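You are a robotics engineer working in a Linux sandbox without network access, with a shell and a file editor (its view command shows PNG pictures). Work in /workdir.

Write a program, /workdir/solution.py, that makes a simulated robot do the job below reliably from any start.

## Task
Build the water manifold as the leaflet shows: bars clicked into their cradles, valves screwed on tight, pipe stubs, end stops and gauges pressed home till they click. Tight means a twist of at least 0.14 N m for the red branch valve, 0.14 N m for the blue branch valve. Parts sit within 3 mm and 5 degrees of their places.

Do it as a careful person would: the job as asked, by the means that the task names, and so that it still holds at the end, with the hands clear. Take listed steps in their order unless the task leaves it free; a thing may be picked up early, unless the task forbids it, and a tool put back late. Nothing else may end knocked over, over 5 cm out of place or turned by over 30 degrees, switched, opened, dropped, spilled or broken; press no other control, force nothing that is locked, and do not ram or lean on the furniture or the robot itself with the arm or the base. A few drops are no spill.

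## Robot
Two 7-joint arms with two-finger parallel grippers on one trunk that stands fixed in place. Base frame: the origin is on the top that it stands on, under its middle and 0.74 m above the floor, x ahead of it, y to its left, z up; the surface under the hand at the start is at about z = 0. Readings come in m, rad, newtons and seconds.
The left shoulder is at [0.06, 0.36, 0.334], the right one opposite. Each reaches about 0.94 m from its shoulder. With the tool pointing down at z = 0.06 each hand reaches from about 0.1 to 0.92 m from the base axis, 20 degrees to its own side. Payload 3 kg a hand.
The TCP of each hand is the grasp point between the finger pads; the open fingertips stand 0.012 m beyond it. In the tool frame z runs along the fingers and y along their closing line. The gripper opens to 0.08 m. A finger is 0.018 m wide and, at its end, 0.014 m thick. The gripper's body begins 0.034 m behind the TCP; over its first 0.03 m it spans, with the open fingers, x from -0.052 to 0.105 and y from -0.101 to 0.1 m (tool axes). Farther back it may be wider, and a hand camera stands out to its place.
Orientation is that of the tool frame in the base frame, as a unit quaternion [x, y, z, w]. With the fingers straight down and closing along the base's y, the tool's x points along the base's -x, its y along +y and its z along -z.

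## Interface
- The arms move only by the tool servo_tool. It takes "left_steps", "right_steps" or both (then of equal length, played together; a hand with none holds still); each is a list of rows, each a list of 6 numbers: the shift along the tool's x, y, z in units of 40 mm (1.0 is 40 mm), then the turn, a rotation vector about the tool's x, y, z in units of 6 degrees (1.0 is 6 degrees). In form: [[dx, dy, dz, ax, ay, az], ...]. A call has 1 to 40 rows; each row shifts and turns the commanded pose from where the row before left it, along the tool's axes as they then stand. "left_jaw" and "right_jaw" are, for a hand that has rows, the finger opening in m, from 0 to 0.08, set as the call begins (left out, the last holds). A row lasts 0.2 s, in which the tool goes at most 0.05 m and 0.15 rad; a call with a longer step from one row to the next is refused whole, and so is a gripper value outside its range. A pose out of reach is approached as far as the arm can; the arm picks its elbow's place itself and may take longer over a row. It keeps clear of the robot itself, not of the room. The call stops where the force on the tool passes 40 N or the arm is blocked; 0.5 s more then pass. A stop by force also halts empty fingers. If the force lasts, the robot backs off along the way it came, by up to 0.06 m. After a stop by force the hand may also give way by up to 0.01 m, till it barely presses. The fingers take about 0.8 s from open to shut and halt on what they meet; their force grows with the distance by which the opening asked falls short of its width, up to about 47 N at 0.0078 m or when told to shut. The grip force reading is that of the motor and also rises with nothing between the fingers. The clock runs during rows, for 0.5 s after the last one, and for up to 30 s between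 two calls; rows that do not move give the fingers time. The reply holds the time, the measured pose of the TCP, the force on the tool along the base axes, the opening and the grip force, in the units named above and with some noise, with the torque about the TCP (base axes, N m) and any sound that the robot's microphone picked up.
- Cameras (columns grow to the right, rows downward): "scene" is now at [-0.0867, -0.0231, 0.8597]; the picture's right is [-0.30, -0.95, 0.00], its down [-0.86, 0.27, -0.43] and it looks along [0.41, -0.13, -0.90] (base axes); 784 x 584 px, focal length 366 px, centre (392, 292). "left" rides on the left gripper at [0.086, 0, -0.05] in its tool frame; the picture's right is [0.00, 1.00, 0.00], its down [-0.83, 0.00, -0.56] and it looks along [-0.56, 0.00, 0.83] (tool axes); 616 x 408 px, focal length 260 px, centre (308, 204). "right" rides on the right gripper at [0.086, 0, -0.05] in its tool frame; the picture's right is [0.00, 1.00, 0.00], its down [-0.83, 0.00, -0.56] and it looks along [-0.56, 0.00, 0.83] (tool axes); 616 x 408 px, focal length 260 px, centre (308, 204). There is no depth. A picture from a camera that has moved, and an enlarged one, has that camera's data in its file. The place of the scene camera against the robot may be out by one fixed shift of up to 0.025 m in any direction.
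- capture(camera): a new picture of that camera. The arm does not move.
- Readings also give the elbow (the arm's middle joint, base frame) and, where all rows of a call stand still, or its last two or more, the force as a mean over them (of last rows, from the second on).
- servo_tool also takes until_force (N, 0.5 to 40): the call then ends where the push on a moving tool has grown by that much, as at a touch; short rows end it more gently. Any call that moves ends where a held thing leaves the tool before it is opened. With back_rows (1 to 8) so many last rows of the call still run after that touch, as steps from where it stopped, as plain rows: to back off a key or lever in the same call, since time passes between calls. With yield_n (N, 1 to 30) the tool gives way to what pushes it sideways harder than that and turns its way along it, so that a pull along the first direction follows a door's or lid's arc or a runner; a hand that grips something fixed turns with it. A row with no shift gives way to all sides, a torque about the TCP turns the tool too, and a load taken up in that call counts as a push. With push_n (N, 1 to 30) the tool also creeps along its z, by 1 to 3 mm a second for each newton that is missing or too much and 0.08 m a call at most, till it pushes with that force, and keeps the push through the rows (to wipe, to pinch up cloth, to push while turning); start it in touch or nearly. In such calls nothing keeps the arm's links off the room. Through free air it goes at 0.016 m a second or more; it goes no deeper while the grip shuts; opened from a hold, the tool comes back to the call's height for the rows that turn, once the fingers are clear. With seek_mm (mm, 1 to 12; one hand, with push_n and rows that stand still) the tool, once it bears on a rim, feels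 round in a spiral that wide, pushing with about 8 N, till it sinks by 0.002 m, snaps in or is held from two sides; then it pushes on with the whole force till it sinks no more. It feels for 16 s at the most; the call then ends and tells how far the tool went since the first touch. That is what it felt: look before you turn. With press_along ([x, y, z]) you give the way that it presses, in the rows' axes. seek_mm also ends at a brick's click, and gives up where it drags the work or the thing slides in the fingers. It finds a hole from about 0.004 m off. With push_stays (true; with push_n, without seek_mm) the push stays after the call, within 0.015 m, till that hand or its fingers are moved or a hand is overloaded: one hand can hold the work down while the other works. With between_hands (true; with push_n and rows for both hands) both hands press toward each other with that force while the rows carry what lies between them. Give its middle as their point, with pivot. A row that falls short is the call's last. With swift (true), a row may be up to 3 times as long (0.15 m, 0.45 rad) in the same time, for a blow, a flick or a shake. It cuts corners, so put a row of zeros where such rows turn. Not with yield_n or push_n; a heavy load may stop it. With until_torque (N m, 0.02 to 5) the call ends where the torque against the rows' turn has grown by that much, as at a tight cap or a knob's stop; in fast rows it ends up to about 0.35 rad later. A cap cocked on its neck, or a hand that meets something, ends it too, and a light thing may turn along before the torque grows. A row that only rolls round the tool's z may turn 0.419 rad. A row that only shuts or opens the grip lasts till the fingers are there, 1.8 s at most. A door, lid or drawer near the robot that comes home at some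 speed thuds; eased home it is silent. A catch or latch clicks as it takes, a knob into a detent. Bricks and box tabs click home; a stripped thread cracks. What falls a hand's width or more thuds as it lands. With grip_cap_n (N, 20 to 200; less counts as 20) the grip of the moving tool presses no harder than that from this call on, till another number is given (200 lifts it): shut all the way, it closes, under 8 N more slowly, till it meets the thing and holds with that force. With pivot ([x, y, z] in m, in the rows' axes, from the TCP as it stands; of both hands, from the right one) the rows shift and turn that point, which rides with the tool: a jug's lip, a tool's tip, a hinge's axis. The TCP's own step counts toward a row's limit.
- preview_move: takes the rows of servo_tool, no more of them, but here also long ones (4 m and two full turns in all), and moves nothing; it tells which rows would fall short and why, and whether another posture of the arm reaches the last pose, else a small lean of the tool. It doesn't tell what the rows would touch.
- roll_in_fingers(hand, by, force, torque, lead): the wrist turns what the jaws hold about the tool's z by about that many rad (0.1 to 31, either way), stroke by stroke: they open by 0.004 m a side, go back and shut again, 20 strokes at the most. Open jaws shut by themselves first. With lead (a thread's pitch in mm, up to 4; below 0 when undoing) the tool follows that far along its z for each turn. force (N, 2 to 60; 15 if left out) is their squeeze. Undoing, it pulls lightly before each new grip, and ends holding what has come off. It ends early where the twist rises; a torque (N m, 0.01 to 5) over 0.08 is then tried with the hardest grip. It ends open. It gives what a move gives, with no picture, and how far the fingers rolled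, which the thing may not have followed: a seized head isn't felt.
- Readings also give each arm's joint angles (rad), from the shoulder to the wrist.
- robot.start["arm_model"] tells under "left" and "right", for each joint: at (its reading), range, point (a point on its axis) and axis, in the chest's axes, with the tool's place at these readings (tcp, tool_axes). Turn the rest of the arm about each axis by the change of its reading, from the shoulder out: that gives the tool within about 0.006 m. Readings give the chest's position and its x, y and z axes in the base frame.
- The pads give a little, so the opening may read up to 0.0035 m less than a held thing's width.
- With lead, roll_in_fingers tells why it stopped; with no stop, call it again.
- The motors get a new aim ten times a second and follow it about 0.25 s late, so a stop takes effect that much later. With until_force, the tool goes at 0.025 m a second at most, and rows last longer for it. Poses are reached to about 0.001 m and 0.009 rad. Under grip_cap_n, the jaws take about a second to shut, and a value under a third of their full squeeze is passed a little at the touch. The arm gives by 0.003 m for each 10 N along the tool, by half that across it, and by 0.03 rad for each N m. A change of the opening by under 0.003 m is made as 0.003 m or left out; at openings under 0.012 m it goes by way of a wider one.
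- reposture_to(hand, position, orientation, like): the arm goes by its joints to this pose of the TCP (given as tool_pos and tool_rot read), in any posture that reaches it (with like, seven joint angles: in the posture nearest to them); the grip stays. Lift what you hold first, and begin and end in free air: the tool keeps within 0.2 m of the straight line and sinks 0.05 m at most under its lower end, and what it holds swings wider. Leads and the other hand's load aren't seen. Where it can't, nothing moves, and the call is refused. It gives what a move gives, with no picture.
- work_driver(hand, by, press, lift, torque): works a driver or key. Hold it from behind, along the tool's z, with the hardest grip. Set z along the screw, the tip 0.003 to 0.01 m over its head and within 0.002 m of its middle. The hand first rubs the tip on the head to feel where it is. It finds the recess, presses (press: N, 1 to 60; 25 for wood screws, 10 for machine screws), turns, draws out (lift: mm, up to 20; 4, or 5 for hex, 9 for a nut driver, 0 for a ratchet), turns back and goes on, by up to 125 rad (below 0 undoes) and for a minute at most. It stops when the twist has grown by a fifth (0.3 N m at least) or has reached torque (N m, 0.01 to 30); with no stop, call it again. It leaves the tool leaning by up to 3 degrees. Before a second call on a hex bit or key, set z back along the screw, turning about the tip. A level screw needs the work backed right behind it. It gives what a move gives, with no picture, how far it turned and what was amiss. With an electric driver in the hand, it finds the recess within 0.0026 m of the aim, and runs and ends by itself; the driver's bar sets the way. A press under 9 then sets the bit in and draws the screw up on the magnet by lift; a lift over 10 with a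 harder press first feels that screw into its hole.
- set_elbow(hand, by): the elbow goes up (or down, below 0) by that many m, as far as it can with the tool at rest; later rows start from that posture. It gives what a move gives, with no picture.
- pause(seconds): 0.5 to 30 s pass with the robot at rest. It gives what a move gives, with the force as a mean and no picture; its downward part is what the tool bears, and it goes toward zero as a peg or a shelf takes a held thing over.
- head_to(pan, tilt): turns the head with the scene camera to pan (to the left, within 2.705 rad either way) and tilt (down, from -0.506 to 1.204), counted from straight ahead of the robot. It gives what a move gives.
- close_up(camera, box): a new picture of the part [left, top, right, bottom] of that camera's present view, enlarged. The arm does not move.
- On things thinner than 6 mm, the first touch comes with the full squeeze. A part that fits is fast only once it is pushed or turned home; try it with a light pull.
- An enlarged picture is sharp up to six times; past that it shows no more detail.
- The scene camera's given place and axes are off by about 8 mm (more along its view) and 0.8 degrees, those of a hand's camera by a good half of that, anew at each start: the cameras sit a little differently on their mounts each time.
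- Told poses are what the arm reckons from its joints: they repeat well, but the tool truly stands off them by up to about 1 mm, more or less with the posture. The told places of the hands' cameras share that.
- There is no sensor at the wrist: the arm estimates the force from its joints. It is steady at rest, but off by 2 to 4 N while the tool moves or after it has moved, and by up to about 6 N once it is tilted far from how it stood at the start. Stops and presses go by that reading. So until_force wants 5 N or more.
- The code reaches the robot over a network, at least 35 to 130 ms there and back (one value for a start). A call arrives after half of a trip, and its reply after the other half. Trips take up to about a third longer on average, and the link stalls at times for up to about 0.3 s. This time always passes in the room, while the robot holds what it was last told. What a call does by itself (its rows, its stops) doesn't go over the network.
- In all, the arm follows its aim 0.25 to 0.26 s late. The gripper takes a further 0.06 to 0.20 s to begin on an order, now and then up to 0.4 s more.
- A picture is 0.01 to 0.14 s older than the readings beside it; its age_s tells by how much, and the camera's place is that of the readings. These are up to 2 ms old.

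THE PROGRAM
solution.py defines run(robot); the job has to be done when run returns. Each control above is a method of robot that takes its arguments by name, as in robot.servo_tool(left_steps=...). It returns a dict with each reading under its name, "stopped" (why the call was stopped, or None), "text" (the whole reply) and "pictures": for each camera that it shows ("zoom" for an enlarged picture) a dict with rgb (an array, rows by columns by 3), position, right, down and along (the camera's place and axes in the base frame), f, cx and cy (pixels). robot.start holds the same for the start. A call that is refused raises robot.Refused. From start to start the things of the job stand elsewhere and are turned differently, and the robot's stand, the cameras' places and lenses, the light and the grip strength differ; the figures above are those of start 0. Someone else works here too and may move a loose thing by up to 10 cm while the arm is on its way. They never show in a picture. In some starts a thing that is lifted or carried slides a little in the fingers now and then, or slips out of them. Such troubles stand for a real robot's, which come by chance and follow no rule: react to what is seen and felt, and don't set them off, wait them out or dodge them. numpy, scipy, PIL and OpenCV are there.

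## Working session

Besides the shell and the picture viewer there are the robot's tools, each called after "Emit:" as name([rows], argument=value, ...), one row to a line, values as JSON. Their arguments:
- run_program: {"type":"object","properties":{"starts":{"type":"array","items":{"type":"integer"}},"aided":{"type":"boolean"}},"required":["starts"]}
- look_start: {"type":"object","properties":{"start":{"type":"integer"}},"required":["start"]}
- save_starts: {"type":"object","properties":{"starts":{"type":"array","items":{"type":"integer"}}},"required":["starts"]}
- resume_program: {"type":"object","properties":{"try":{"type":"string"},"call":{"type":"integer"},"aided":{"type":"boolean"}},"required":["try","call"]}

Start 0 reads:
t: 0.0
left_tool_pos: [0.5249, 0.0234, 0.3331]
left_tool_rot: [0.0, 1.0, 0.0, 0.0]
left_force: [0.0, 0.0, 0.0]
left_moment: [0.0, 0.0, 0.0]
left_gripper_width: 0.0801
left_gripper_force: 0.0
left_joint angles: [0.555, 0.079, 0.073, 1.967, -0.007, 1.094, 0.632]
left_elbow: [0.148, 0.299, 0.6429]
right_tool_pos: [0.5204, -0.4174, 0.3089]
right_tool_rot: [-0.001, 1.0, 0.001, 0.0]
right_force: [0.0, 0.0, 0.0]
right_moment: [0.0, 0.0, 0.0]
right_gripper_width: 0.0801
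right_gripper_force: 0.1
right_joint angles: [-0.127, -0.223, 0.003, 2.382, 0.003, 0.983, -0.129]
right_elbow: [0.0708, -0.3611, 0.6601]
chest position: [0.0, -0.0001, 0.3339]
chest axes: [[1.0, 0.0004, 0.0], [-0.0004, 1.0, 0.0], [0.0, 0.0, 1.0]]
head pan, tilt: [-0.305, 1.124]
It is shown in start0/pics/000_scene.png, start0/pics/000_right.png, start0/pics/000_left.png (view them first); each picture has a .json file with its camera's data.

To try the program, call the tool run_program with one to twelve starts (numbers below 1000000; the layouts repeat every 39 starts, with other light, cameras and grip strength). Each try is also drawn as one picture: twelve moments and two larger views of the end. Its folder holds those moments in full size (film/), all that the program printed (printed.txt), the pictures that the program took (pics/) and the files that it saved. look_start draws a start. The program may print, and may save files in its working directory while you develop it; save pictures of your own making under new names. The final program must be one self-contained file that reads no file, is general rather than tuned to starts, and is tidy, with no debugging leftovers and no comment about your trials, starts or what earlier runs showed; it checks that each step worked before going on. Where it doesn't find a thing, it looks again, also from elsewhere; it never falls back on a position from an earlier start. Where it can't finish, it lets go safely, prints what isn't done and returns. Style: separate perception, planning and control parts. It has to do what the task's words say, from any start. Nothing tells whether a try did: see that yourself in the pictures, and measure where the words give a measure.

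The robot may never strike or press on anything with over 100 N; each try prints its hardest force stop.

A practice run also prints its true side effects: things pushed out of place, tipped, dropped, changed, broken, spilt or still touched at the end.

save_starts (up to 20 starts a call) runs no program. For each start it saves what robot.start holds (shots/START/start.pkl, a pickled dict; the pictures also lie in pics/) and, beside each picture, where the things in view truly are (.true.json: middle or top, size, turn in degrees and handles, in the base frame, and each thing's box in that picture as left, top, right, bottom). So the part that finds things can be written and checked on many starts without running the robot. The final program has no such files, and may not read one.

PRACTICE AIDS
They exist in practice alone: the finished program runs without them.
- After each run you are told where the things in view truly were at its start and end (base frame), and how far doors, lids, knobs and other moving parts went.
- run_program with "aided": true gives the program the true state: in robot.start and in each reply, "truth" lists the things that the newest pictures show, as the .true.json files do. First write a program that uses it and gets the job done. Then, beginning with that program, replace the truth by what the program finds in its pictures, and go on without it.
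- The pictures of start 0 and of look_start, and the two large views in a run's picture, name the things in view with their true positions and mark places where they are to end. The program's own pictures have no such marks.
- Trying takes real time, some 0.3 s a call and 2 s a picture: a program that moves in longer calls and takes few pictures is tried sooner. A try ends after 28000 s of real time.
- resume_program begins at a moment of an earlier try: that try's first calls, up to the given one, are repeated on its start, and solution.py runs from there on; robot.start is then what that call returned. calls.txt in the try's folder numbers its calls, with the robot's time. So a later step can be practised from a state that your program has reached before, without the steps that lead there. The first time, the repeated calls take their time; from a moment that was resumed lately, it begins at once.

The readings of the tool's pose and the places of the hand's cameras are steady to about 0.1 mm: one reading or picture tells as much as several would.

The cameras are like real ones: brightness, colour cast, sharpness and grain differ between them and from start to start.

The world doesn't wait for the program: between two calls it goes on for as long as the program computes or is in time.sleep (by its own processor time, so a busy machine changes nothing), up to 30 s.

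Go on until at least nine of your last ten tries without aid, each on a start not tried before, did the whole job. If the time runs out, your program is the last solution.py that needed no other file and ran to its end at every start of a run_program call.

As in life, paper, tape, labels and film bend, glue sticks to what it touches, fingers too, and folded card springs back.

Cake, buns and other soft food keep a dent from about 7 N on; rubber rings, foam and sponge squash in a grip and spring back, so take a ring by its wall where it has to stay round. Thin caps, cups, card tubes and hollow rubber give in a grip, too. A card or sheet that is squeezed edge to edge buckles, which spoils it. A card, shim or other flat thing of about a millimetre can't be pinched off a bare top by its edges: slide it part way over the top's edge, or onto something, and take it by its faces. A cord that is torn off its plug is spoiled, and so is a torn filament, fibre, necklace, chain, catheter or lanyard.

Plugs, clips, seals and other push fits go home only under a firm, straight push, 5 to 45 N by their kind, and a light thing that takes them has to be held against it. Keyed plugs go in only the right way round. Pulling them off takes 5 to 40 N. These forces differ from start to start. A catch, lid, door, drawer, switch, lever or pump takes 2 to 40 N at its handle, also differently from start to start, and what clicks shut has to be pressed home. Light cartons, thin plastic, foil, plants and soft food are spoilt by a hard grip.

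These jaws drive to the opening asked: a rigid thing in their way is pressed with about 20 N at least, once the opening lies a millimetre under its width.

```bash
cd /workdir && ls -laR . | head -50 && cat start0/pics/*.json && nproc && free -g && python3 -c "import numpy, scipy, cv2, PIL; print(numpy.__version__, scipy.__version__, cv2.__version__, PIL.__version__)"; python3 --version
```

```text
.:
total 16
drwxr-xr-x  4 agent agent 4096 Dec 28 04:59 .
drwxr-xr-x 22 root  root  4096 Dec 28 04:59 ..
drwxr-xr-x  2 agent agent 4096 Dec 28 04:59 pics
drwxr-xr-x  3 agent agent 4096 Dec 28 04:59 start0

./pics:
total 8
drwxr-xr-x 2 agent agent 4096 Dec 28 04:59 .
drwxr-xr-x 4 agent agent 4096 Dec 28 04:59 ..

./start0:
total 12
drwxr-xr-x 3 agent agent 4096 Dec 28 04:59 .
drwxr-xr-x 4 agent agent 4096 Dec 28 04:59 ..
drwxr-xr-x 2 agent agent 4096 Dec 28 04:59 pics

./start0/pics:
total 1308
drwxr-xr-x 2 agent agent   4096 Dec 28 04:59 .
drwxr-xr-x 3 agent agent   4096 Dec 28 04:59 ..
-rw-r--r-- 1 agent agent    194 Jan  1  1970 000_left.json
-rw-r--r-- 1 agent agent 302830 Jan  1  1970 000_left.png
-rw-r--r-- 1 agent agent    195 Jan  1  1970 000_right.json
-rw-r--r-- 1 agent agent 366184 Jan  1  1970 000_right.png
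-rw-r--r-- 1 agent agent    199 Jan  1  1970 000_scene.json
-rw-r--r-- 1 agent agent 646528 Jan  1  1970 000_scene.png
{"position": [0.4399, 0.0231, 0.383], "right": [-0.0012, 1.0, -0.001], "down": [0.8271, 0.0015, 0.5621], "along": [0.5621, -0.0002, -0.8271], "f": 260.5, "cx": 308.0, "cy": 204.0, "age_s": 0.04}{"position": [0.4335, -0.4176, 0.3596], "right": [-0.0029, 1.0, 0.0003], "down": [0.8268, 0.0022, 0.5624], "along": [0.5624, 0.002, -0.8268], "f": 260.5, "cx": 308.0, "cy": 204.0, "age_s": 0.035}{"position": [-0.0867, -0.0231, 0.8597], "right": [-0.3001, -0.9539, 0.0], "down": [-0.86, 0.2705, -0.4327], "along": [0.4127, -0.1298, -0.9016], "f": 365.9, "cx": 392.0, "cy": 292.0, "age_s": 0.031}2
               total        used        free      shared  buff/cache   available
Mem:               3           0           3           0           0           3
Swap:              0           0           0
2.3.5 1.16.1 4.12.0 12.3.0
Python 3.13.15
```

View /workdir/start0/pics/000_scene.png

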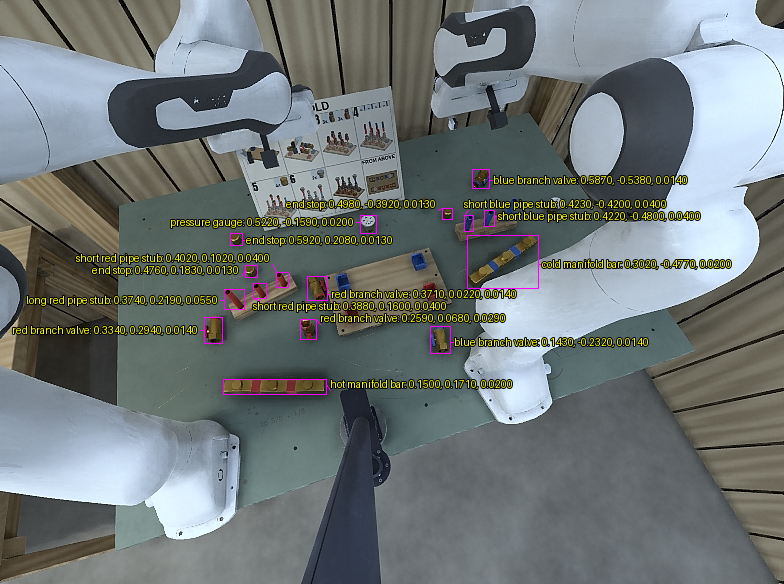

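View /workdir/start0/pics/000_right.png

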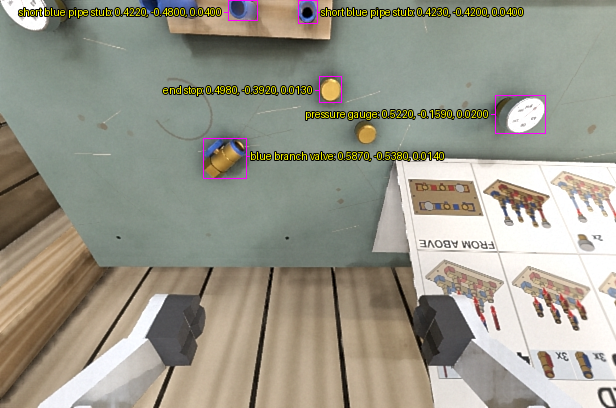

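View /workdir/start0/pics/000_left.png

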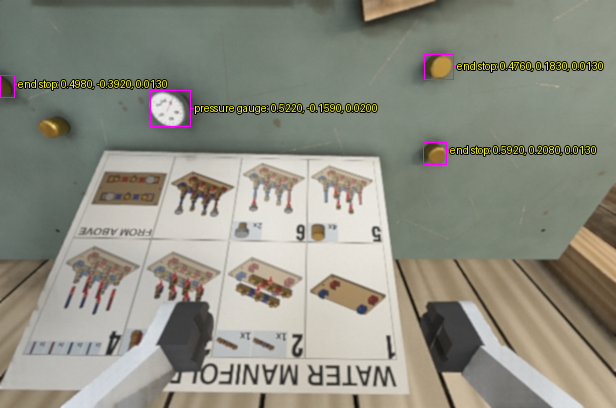

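Emit:
save_starts(starts=[0,1,2,3,4,5,6,7,8,9,10,11,12,13,14,15,16,17,18,19])

```text
shots/0: start.pkl, pics/000_scene.true.json, pics/000_right.true.json, pics/000_left.true.json
shots/1: start.pkl, pics/000_scene.true.json, pics/000_right.true.json, pics/000_left.true.json
shots/2: start.pkl, pics/000_scene.true.json, pics/000_right.true.json, pics/000_left.true.json
shots/3: start.pkl, pics/000_scene.true.json, pics/000_right.true.json, pics/000_left.true.json
shots/4: start.pkl, pics/000_scene.true.json, pics/000_right.true.json, pics/000_left.true.json
shots/5: start.pkl, pics/000_scene.true.json, pics/000_right.true.json, pics/000_left.true.json
shots/6: start.pkl, pics/000_scene.true.json, pics/000_right.true.json, pics/000_left.true.json
shots/7: start.pkl, pics/000_scene.true.json, pics/000_right.true.json, pics/000_left.true.json
shots/8: start.pkl, pics/000_scene.true.json, pics/000_right.true.json, pics/000_left.true.json
shots/9: start.pkl, pics/000_scene.true.json, pics/000_right.true.json, pics/000_left.true.json
shots/10: start.pkl, pics/000_scene.true.json, pics/000_right.true.json, pics/000_left.true.json
shots/11: start.pkl, pics/000_scene.true.json, pics/000_right.true.json, pics/000_left.true.json
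shots/12: start.pkl, pics/000_scene.true.json, pics/000_right.true.json, pics/000_left.true.json
shots/13: start.pkl, pics/000_scene.true.json, pics/000_right.true.json, pics/000_left.true.json
shots/14: start.pkl, pics/000_scene.true.json, pics/000_right.true.json, pics/000_left.true.json
shots/15: start.pkl, pics/000_scene.true.json, pics/000_right.true.json, pics/000_left.true.json
shots/16: start.pkl, pics/000_scene.true.json, pics/000_right.true.json, pics/000_left.true.json
shots/17: start.pkl, pics/000_scene.true.json, pics/000_right.true.json, pics/000_left.true.json
shots/18: start.pkl, pics/000_scene.true.json, pics/000_right.true.json, pics/000_left.true.json
shots/19: start.pkl, pics/000_scene.true.json, pics/000_right.true.json, pics/000_left.true.json
```

Emit:
look_start(start=1)

```text
t: 0.0
left_tool_pos: [0.5461, -0.0005, 0.3307]
left_tool_rot: [-0.001, 1.0, 0.0, 0.0]
left_force: [0.0, 0.0, 0.0]
left_moment: [0.0, 0.0, 0.0]
left_gripper_width: 0.0799
left_gripper_force: 0.1
left_joint angles: [0.55, 0.175, 0.094, 1.848, -0.019, 1.119, 0.651]
left_elbow: [0.1712, 0.2828, 0.6311]
right_tool_pos: [0.4268, -0.5059, 0.3356]
right_tool_rot: [-0.003, 1.0, 0.0, -0.001]
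right_force: [0.0, 0.0, 0.0]
right_moment: [0.0, 0.0, 0.0]
right_gripper_width: 0.0799
right_gripper_force: 0.0
right_joint angles: [-0.384, -0.469, 0.005, 2.538, 0.002, 1.077, -0.384]
right_elbow: [-0.0042, -0.3339, 0.653]
chest position: [0.0, -0.0, 0.3341]
chest axes: [[1.0, 0.0004, 0.0], [-0.0004, 1.0, 0.0], [0.0, 0.0, 1.0]]
head pan, tilt: [-0.679, 1.056]
pictures: runs/002_start1/pics/000_scene.png, runs/002_start1/pics/000_right.png, runs/002_start1/pics/000_left.png
```

```bash
cd /workdir && ls -R shots/0 runs && cat shots/0/pics/*.true.json && python3 -c "
import pickle
d=pickle.load(open('shots/0/start.pkl','rb'))
for k,v in d.items():
    if k=='pictures':
        for c,p in v.items(): print(c,{a:(b if a!='rgb' else b.shape) for a,b in p.items()})
    else: print(k,repr(v))
"
```

```text
runs:
002_start1

runs/002_start1:
pics

runs/002_start1/pics:
000_left.json
000_left.png
000_right.json
000_right.png
000_scene.json
000_scene.png

shots/0:
pics
start.pkl

shots/0/pics:
000_left.json
000_left.png
000_left.true.json
000_right.json
000_right.png
000_right.true.json
000_scene.json
000_scene.png
000_scene.true.json
{"time_s": 0.0, "things": [{"name": "hot manifold bar", "centre": [0.15, 0.171, 0.02], "size": [0.23, 0.028, 0.04], "yaw": -107.0, "tilt": 0, "foot_top_z": [0.0, 0.04]}, {"name": "red branch valve", "centre": [0.371, 0.022, 0.014], "size": [0.028, 0.04, 0.058], "yaw": -170.0, "tilt": 91, "foot_top_z": [-0.001, 0.028]}, {"name": "long red pipe stub", "centre": [0.374, 0.219, 0.055], "size": [0.016, 0.016, 0.1], "yaw": -76.0, "tilt": 0, "foot_top_z": [0.005, 0.105]}, {"name": "pressure gauge", "centre": [0.522, -0.159, 0.02], "size": [0.042, 0.041, 0.04], "yaw": -81.0, "tilt": 0, "foot_top_z": [0.0, 0.04], "box": [150, 90, 190, 126]}, {"name": "red branch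 valve", "centre": [0.259, 0.068, 0.029], "size": [0.028, 0.04, 0.058], "yaw": -90.0, "tilt": 0, "foot_top_z": [0.0, 0.058]}, {"name": "short red pipe stub", "centre": [0.388, 0.16, 0.04], "size": [0.016, 0.016, 0.07], "yaw": -76.0, "tilt": 0, "foot_top_z": [0.005, 0.075]}, {"name": "end stop", "centre": [0.476, 0.183, 0.013], "size": [0.025, 0.025, 0.025], "yaw": -71.0, "tilt": 0, "foot_top_z": [0.0, 0.025], "box": [424, 54, 453, 79]}, {"name": "red branch valve", "centre": [0.334, 0.294, 0.014], "size": [0.028, 0.04, 0.058], "yaw": -5.0, "tilt": 91, "foot_top_z": [-0.001, 0.028]}, {"name": "short red pipe stub", "centre": [0.402, 0.102, 0.04], "size": [0.016, 0.016, 0.07], "yaw": -76.0, "tilt": 0, "foot_top_z": [0.005, 0.075]}, {"name": "end stop", "centre": [0.592, 0.208, 0.013], "size": [0.025, 0.025, 0.025], "yaw": -99.0, "tilt": 0, "foot_top_z": [0.0, 0.025], "box": [423, 142, 446, 164]}, {"name": "cold manifold bar", "centre": [0.302, -0.477, 0.02], "size": [0.23, 0.028, 0.04], "yaw": -72.0, "tilt": 0, "foot_top_z": [0.0, 0.04]}, {"name": "blue branch valve", "centre": [0.143, -0.232, 0.014], "size": [0.028, 0.04, 0.058], "yaw": -10.0, "tilt": 91, "foot_top_z": [-0.001, 0.028]}, {"name": "short blue pipe stub", "centre": [0.423, -0.42, 0.04], "size": [0.016, 0.016, 0.07], "yaw": -92.0, "tilt": 0, "foot_top_z": [0.005, 0.075]}, {"name": "end stop", "centre": [0.498, -0.392, 0.013], "size": [0.025, 0.025, 0.025], "yaw": -95.0, "tilt": 0, "foot_top_z": [0.0, 0.025], "box": [0, 75, 14, 97]}, {"name": "blue branch valve", "centre": [0.587, -0.538, 0.014], "size": [0.028, 0.04, 0.058], "yaw": 129.0, "tilt": 91, "foot_top_z": [-0.001, 0.028]}, {"name": "short blue pipe stub", "centre": [0.422, -0.48, 0.04], "size": [0.016, 0.016, 0.07], "yaw": -92.0, "tilt": 0, "foot_top_z":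 [0.005, 0.075]}]}{"time_s": 0.0, "things": [{"name": "hot manifold bar", "centre": [0.15, 0.171, 0.02], "size": [0.23, 0.028, 0.04], "yaw": -107.0, "tilt": 0, "foot_top_z": [0.0, 0.04]}, {"name": "red branch valve", "centre": [0.371, 0.022, 0.014], "size": [0.028, 0.04, 0.058], "yaw": -170.0, "tilt": 91, "foot_top_z": [-0.001, 0.028]}, {"name": "long red pipe stub", "centre": [0.374, 0.219, 0.055], "size": [0.016, 0.016, 0.1], "yaw": -76.0, "tilt": 0, "foot_top_z": [0.005, 0.105]}, {"name": "pressure gauge", "centre": [0.522, -0.159, 0.02], "size": [0.042, 0.041, 0.04], "yaw": -81.0, "tilt": 0, "foot_top_z": [0.0, 0.04], "box": [495, 95, 545, 133]}, {"name": "red branch valve", "centre": [0.259, 0.068, 0.029], "size": [0.028, 0.04, 0.058], "yaw": -90.0, "tilt": 0, "foot_top_z": [0.0, 0.058]}, {"name": "short red pipe stub", "centre": [0.388, 0.16, 0.04], "size": [0.016, 0.016, 0.07], "yaw": -76.0, "tilt": 0, "foot_top_z": [0.005, 0.075]}, {"name": "end stop", "centre": [0.476, 0.183, 0.013], "size": [0.025, 0.025, 0.025], "yaw": -71.0, "tilt": 0, "foot_top_z": [0.0, 0.025]}, {"name": "red branch valve", "centre": [0.334, 0.294, 0.014], "size": [0.028, 0.04, 0.058], "yaw": -5.0, "tilt": 91, "foot_top_z": [-0.001, 0.028]}, {"name": "short red pipe stub", "centre": [0.402, 0.102, 0.04], "size": [0.016, 0.016, 0.07], "yaw": -76.0, "tilt": 0, "foot_top_z": [0.005, 0.075]}, {"name": "end stop", "centre": [0.592, 0.208, 0.013], "size": [0.025, 0.025, 0.025], "yaw": -99.0, "tilt": 0, "foot_top_z": [0.0, 0.025]}, {"name": "cold manifold bar", "centre": [0.302, -0.477, 0.02], "size": [0.23, 0.028, 0.04], "yaw": -72.0, "tilt": 0, "foot_top_z": [0.0, 0.04]}, {"name": "blue branch valve", "centre": [0.143, -0.232, 0.014], "size": [0.028, 0.04, 0.058], "yaw": -10.0, "tilt": 91, "foot_top_z":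 [-0.001, 0.028]}, {"name": "short blue pipe stub", "centre": [0.423, -0.42, 0.04], "size": [0.016, 0.016, 0.07], "yaw": -92.0, "tilt": 0, "foot_top_z": [0.005, 0.075], "box": [298, 0, 317, 23]}, {"name": "end stop", "centre": [0.498, -0.392, 0.013], "size": [0.025, 0.025, 0.025], "yaw": -95.0, "tilt": 0, "foot_top_z": [0.0, 0.025], "box": [319, 76, 341, 102]}, {"name": "blue branch valve", "centre": [0.587, -0.538, 0.014], "size": [0.028, 0.04, 0.058], "yaw": 129.0, "tilt": 91, "foot_top_z": [-0.001, 0.028], "box": [203, 138, 246, 178]}, {"name": "short blue pipe stub", "centre": [0.422, -0.48, 0.04], "size": [0.016, 0.016, 0.07], "yaw": -92.0, "tilt": 0, "foot_top_z": [0.005, 0.075], "box": [228, 0, 257, 20]}]}{"time_s": 0.0, "things": [{"name": "hot manifold bar", "centre": [0.15, 0.171, 0.02], "size": [0.23, 0.028, 0.04], "yaw": -107.0, "tilt": 0, "foot_top_z": [0.0, 0.04], "box": [223, 379, 326, 394]}, {"name": "red branch valve", "centre": [0.371, 0.022, 0.014], "size": [0.028, 0.04, 0.058], "yaw": -170.0, "tilt": 91, "foot_top_z": [-0.001, 0.028], "box": [307, 276, 327, 300]}, {"name": "long red pipe stub", "centre": [0.374, 0.219, 0.055], "size": [0.016, 0.016, 0.1], "yaw": -76.0, "tilt": 0, "foot_top_z": [0.005, 0.105], "box": [224, 289, 244, 309]}, {"name": "pressure gauge", "centre": [0.522, -0.159, 0.02], "size": [0.042, 0.041, 0.04], "yaw": -81.0, "tilt": 0, "foot_top_z": [0.0, 0.04], "box": [360, 215, 376, 233]}, {"name": "red branch valve", "centre": [0.259, 0.068, 0.029], "size": [0.028, 0.04, 0.058], "yaw": -90.0, "tilt": 0, "foot_top_z": [0.0, 0.058], "box": [300, 319, 316, 339]}, {"name": "short red pipe stub", "centre": [0.388, 0.16, 0.04], "size": [0.016, 0.016, 0.07], "yaw": -76.0, "tilt": 0, "foot_top_z": [0.005, 0.075], "box": [253, 283, 266, 298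]}, {"name": "end stop", "centre": [0.476, 0.183, 0.013], "size": [0.025, 0.025, 0.025], "yaw": -71.0, "tilt": 0, "foot_top_z": [0.0, 0.025], "box": [245, 265, 257, 277]}, {"name": "red branch valve", "centre": [0.334, 0.294, 0.014], "size": [0.028, 0.04, 0.058], "yaw": -5.0, "tilt": 91, "foot_top_z": [-0.001, 0.028], "box": [204, 317, 222, 343]}, {"name": "short red pipe stub", "centre": [0.402, 0.102, 0.04], "size": [0.016, 0.016, 0.07], "yaw": -76.0, "tilt": 0, "foot_top_z": [0.005, 0.075], "box": [276, 272, 288, 287]}, {"name": "end stop", "centre": [0.592, 0.208, 0.013], "size": [0.025, 0.025, 0.025], "yaw": -99.0, "tilt": 0, "foot_top_z": [0.0, 0.025], "box": [230, 233, 242, 245]}, {"name": "cold manifold bar", "centre": [0.302, -0.477, 0.02], "size": [0.23, 0.028, 0.04], "yaw": -72.0, "tilt": 0, "foot_top_z": [0.0, 0.04], "box": [467, 235, 538, 288]}, {"name": "blue branch valve", "centre": [0.143, -0.232, 0.014], "size": [0.028, 0.04, 0.058], "yaw": -10.0, "tilt": 91, "foot_top_z": [-0.001, 0.028], "box": [430, 326, 450, 353]}, {"name": "short blue pipe stub", "centre": [0.423, -0.42, 0.04], "size": [0.016, 0.016, 0.07], "yaw": -92.0, "tilt": 0, "foot_top_z": [0.005, 0.075], "box": [464, 215, 473, 231]}, {"name": "end stop", "centre": [0.498, -0.392, 0.013], "size": [0.025, 0.025, 0.025], "yaw": -95.0, "tilt": 0, "foot_top_z": [0.0, 0.025], "box": [442, 208, 452, 219]}, {"name": "blue branch valve", "centre": [0.587, -0.538, 0.014], "size": [0.028, 0.04, 0.058], "yaw": 129.0, "tilt": 91, "foot_top_z": [-0.001, 0.028], "box": [472, 169, 489, 188]}, {"name": "short blue pipe stub", "centre": [0.422, -0.48, 0.04], "size": [0.016, 0.016, 0.07], "yaw": -92.0, "tilt": 0, "foot_top_z": [0.005, 0.075], "box": [484, 210, 494, 226]}]}stopped None
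text 't: 0.0\nleft_tool_pos: [0.5249, 0.0234, 0.3331]\nleft_tool_rot: [0.0, 1.0, 0.0, 0.0]\nleft_force: [0.0, 0.0, 0.0]\nleft_moment: [0.0, 0.0, 0.0]\nleft_gripper_width: 0.0801\nleft_gripper_force: 0.0\nleft_joint angles: [0.555, 0.079, 0.073, 1.967, -0.007, 1.094, 0.632]\nleft_elbow: [0.148, 0.299, 0.6429]\nright_tool_pos: [0.5204, -0.4174, 0.3089]\nright_tool_rot: [-0.001, 1.0, 0.001, 0.0]\nright_force: [0.0, 0.0, 0.0]\nright_moment: [0.0, 0.0, 0.0]\nright_gripper_width: 0.0801\nright_gripper_force: 0.1\nright_joint angles: [-0.127, -0.223, 0.003, 2.382, 0.003, 0.983, -0.129]\nright_elbow: [0.0708, -0.3611, 0.6601]\nchest position: [0.0, -0.0001, 0.3339]\nchest axes: [[1.0, 0.0004, 0.0], [-0.0004, 1.0, 0.0], [0.0, 0.0, 1.0]]\nhead pan, tilt: [-0.305, 1.124]'
t 0.0
left_tool_pos [0.5249, 0.0234, 0.3331]
left_tool_rot [0.0, 1.0, 0.0, 0.0]
left_force [0.0, 0.0, 0.0]
left_moment [0.0, 0.0, 0.0]
left_gripper_width 0.0801
left_gripper_force 0.0
left_joint angles [0.555, 0.079, 0.073, 1.967, -0.007, 1.094, 0.632]
left_elbow [0.148, 0.299, 0.6429]
right_tool_pos [0.5204, -0.4174, 0.3089]
right_tool_rot [-0.001, 1.0, 0.001, 0.0]
right_force [0.0, 0.0, 0.0]
right_moment [0.0, 0.0, 0.0]
right_gripper_width 0.0801
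right_gripper_force 0.1
right_joint angles [-0.127, -0.223, 0.003, 2.382, 0.003, 0.983, -0.129]
right_elbow [0.0708, -0.3611, 0.6601]
chest position [0.0, -0.0001, 0.3339]
chest axes [[1.0, 0.0004, 0.0], [-0.0004, 1.0, 0.0], [0.0, 0.0, 1.0]]
head pan, tilt [-0.305, 1.124]
scene {'position': array([-0.0867, -0.0231,  0.8597]), 'right': array([-0.3001, -0.9539,  0.    ]), 'down': array([-0.86  ,  0.2705, -0.4327]), 'along': array([ 0.4127, -0.1298, -0.9016]), 'f': 365.9, 'cx': 392.0, 'cy': 292.0, 'age_s': 0.031, 'rgb': (584, 784, 3)}
right {'position': array([ 0.4335, -0.4176,  0.3596]), 'right': array([-2.9e-03,  1.0e+00,  3.0e-04]), 'down': array([0.8268, 0.0022, 0.5624]), 'along': array([ 0.5624,  0.002 , -0.8268]), 'f': 260.5, 'cx': 308.0, 'cy': 204.0, 'age_s': 0.035, 'rgb': (408, 616, 3)}
left {'position': array([0.4399, 0.0231, 0.383 ]), 'right': array([-0.0012,  1.    , -0.001 ]), 'down': array([0.8271, 0.0015, 0.5621]), 'along': array([ 5.621e-01, -2.000e-04, -8.271e-01]), 'f': 260.5, 'cx': 308.0, 'cy': 204.0, 'age_s': 0.04, 'rgb': (408, 616, 3)}
arm_model {'left': {'at': [0.55554, 0.07889, 0.0733, 1.96768, -0.00646, 1.09519, 0.63181], 'range': [[-2.86234, 2.86234], [-1.72788, 1.72788], [-2.86234, 2.86234], [0.10472, 3.03687], [-2.86234, 2.86234], [-0.57596, 3.12414], [-3.64774, 2.07694]], 'point': [[0.06, 0.36, 0.0], [0.06, 0.36, 0.0], [0.0812, 0.3469, 0.3151], [0.1477, 0.2985, 0.3086], [0.454, 0.075, 0.2061], [0.454, 0.075, 0.2061], [0.525, 0.0231, 0.0991]], 'axis': [[0.0, 0.0, -1.0], [0.5274, 0.8496, 0.0], [-0.067, 0.0416, -0.9969], [0.588, 0.8088, -0.0058], [-0.7175, 0.5249, 0.4579], [0.5905, 0.8071, 0.0], [0.0, -0.0001, 1.0]], 'slides': [False, False, False, False, False, False, False], 'tcp': [0.525, 0.0231, -0.0009], 'tool_axes': [[-1.0, -0.0003, 0.0], [-0.0003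, 1.0, 0.0001], [0.0, 0.0001, -1.0]]}, 'right': {'at': [-0.12811, -0.22305, 0.00332, 2.3822, 0.00279, 0.98227, -0.12846], 'range': [[-2.86234, 2.86234], [-1.72788, 1.72788], [-2.86234, 2.86234], [0.10472, 3.03687], [-2.86234, 2.86234], [-0.57596, 3.12414], [-3.64774, 2.07694]], 'point': [[0.06, -0.36, 0.0], [0.06, -0.36, 0.0], [-0.0093, -0.3511, 0.3082], [0.0705, -0.3611, 0.3265], [0.4329, -0.4067, 0.1819], [0.4329, -0.4067, 0.1819], [0.5202, -0.4176, 0.0749]], 'axis': [[0.0, 0.0, 1.0], [0.1278, 0.9918, 0.0], [-0.2193, 0.0283, 0.9752], [0.1246, 0.9922, -0.0007], [0.8253, -0.104, -0.5551], [0.1261, 0.992, 0.0016], [0.0002, 0.0016, -1.0]], 'slides': [False, False, False, False, False, False, False], 'tcp': [0.5202, -0.4175, -0.0251], 'tool_axes': [[-1.0, -0.002, -0.0002], [-0.002, 1.0, 0.0016], [0.0002, 0.0016, -1.0]]}}
```

View /workdir/runs/002_start1/pics/000_scene.png

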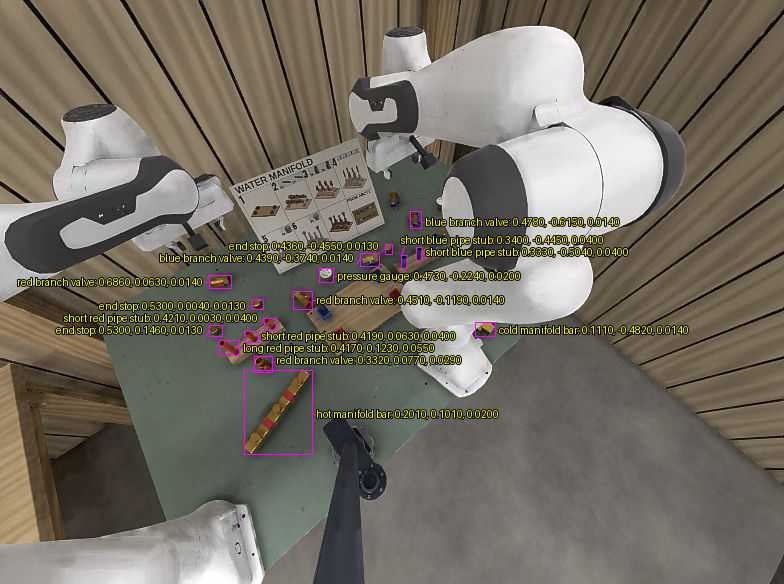

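Emit:
save_starts(starts=[20,21,22,23,24,25,26,27,28,29,30,31,32,33,34,35,36,37,38])

```text
shots/20: start.pkl, pics/000_scene.true.json, pics/000_right.true.json, pics/000_left.true.json
shots/21: start.pkl, pics/000_scene.true.json, pics/000_right.true.json, pics/000_left.true.json
shots/22: start.pkl, pics/000_scene.true.json, pics/000_right.true.json, pics/000_left.true.json
shots/23: start.pkl, pics/000_scene.true.json, pics/000_right.true.json, pics/000_left.true.json
shots/24: start.pkl, pics/000_scene.true.json, pics/000_right.true.json, pics/000_left.true.json
shots/25: start.pkl, pics/000_scene.true.json, pics/000_right.true.json, pics/000_left.true.json
shots/26: start.pkl, pics/000_scene.true.json, pics/000_right.true.json, pics/000_left.true.json
shots/27: start.pkl, pics/000_scene.true.json, pics/000_right.true.json, pics/000_left.true.json
shots/28: start.pkl, pics/000_scene.true.json, pics/000_right.true.json, pics/000_left.true.json
shots/29: start.pkl, pics/000_scene.true.json, pics/000_right.true.json, pics/000_left.true.json
shots/30: start.pkl, pics/000_scene.true.json, pics/000_right.true.json, pics/000_left.true.json
shots/31: start.pkl, pics/000_scene.true.json, pics/000_right.true.json, pics/000_left.true.json
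shots/32: start.pkl, pics/000_scene.true.json, pics/000_right.true.json, pics/000_left.true.json
shots/33: start.pkl, pics/000_scene.true.json, pics/000_right.true.json, pics/000_left.true.json
shots/34: start.pkl, pics/000_scene.true.json, pics/000_right.true.json, pics/000_left.true.json
shots/35: start.pkl, pics/000_scene.true.json, pics/000_right.true.json, pics/000_left.true.json
shots/36: start.pkl, pics/000_scene.true.json, pics/000_right.true.json, pics/000_left.true.json
shots/37: start.pkl, pics/000_scene.true.json, pics/000_right.true.json, pics/000_left.true.json
shots/38: start.pkl, pics/000_scene.true.json, pics/000_right.true.json, pics/000_left.true.json
```

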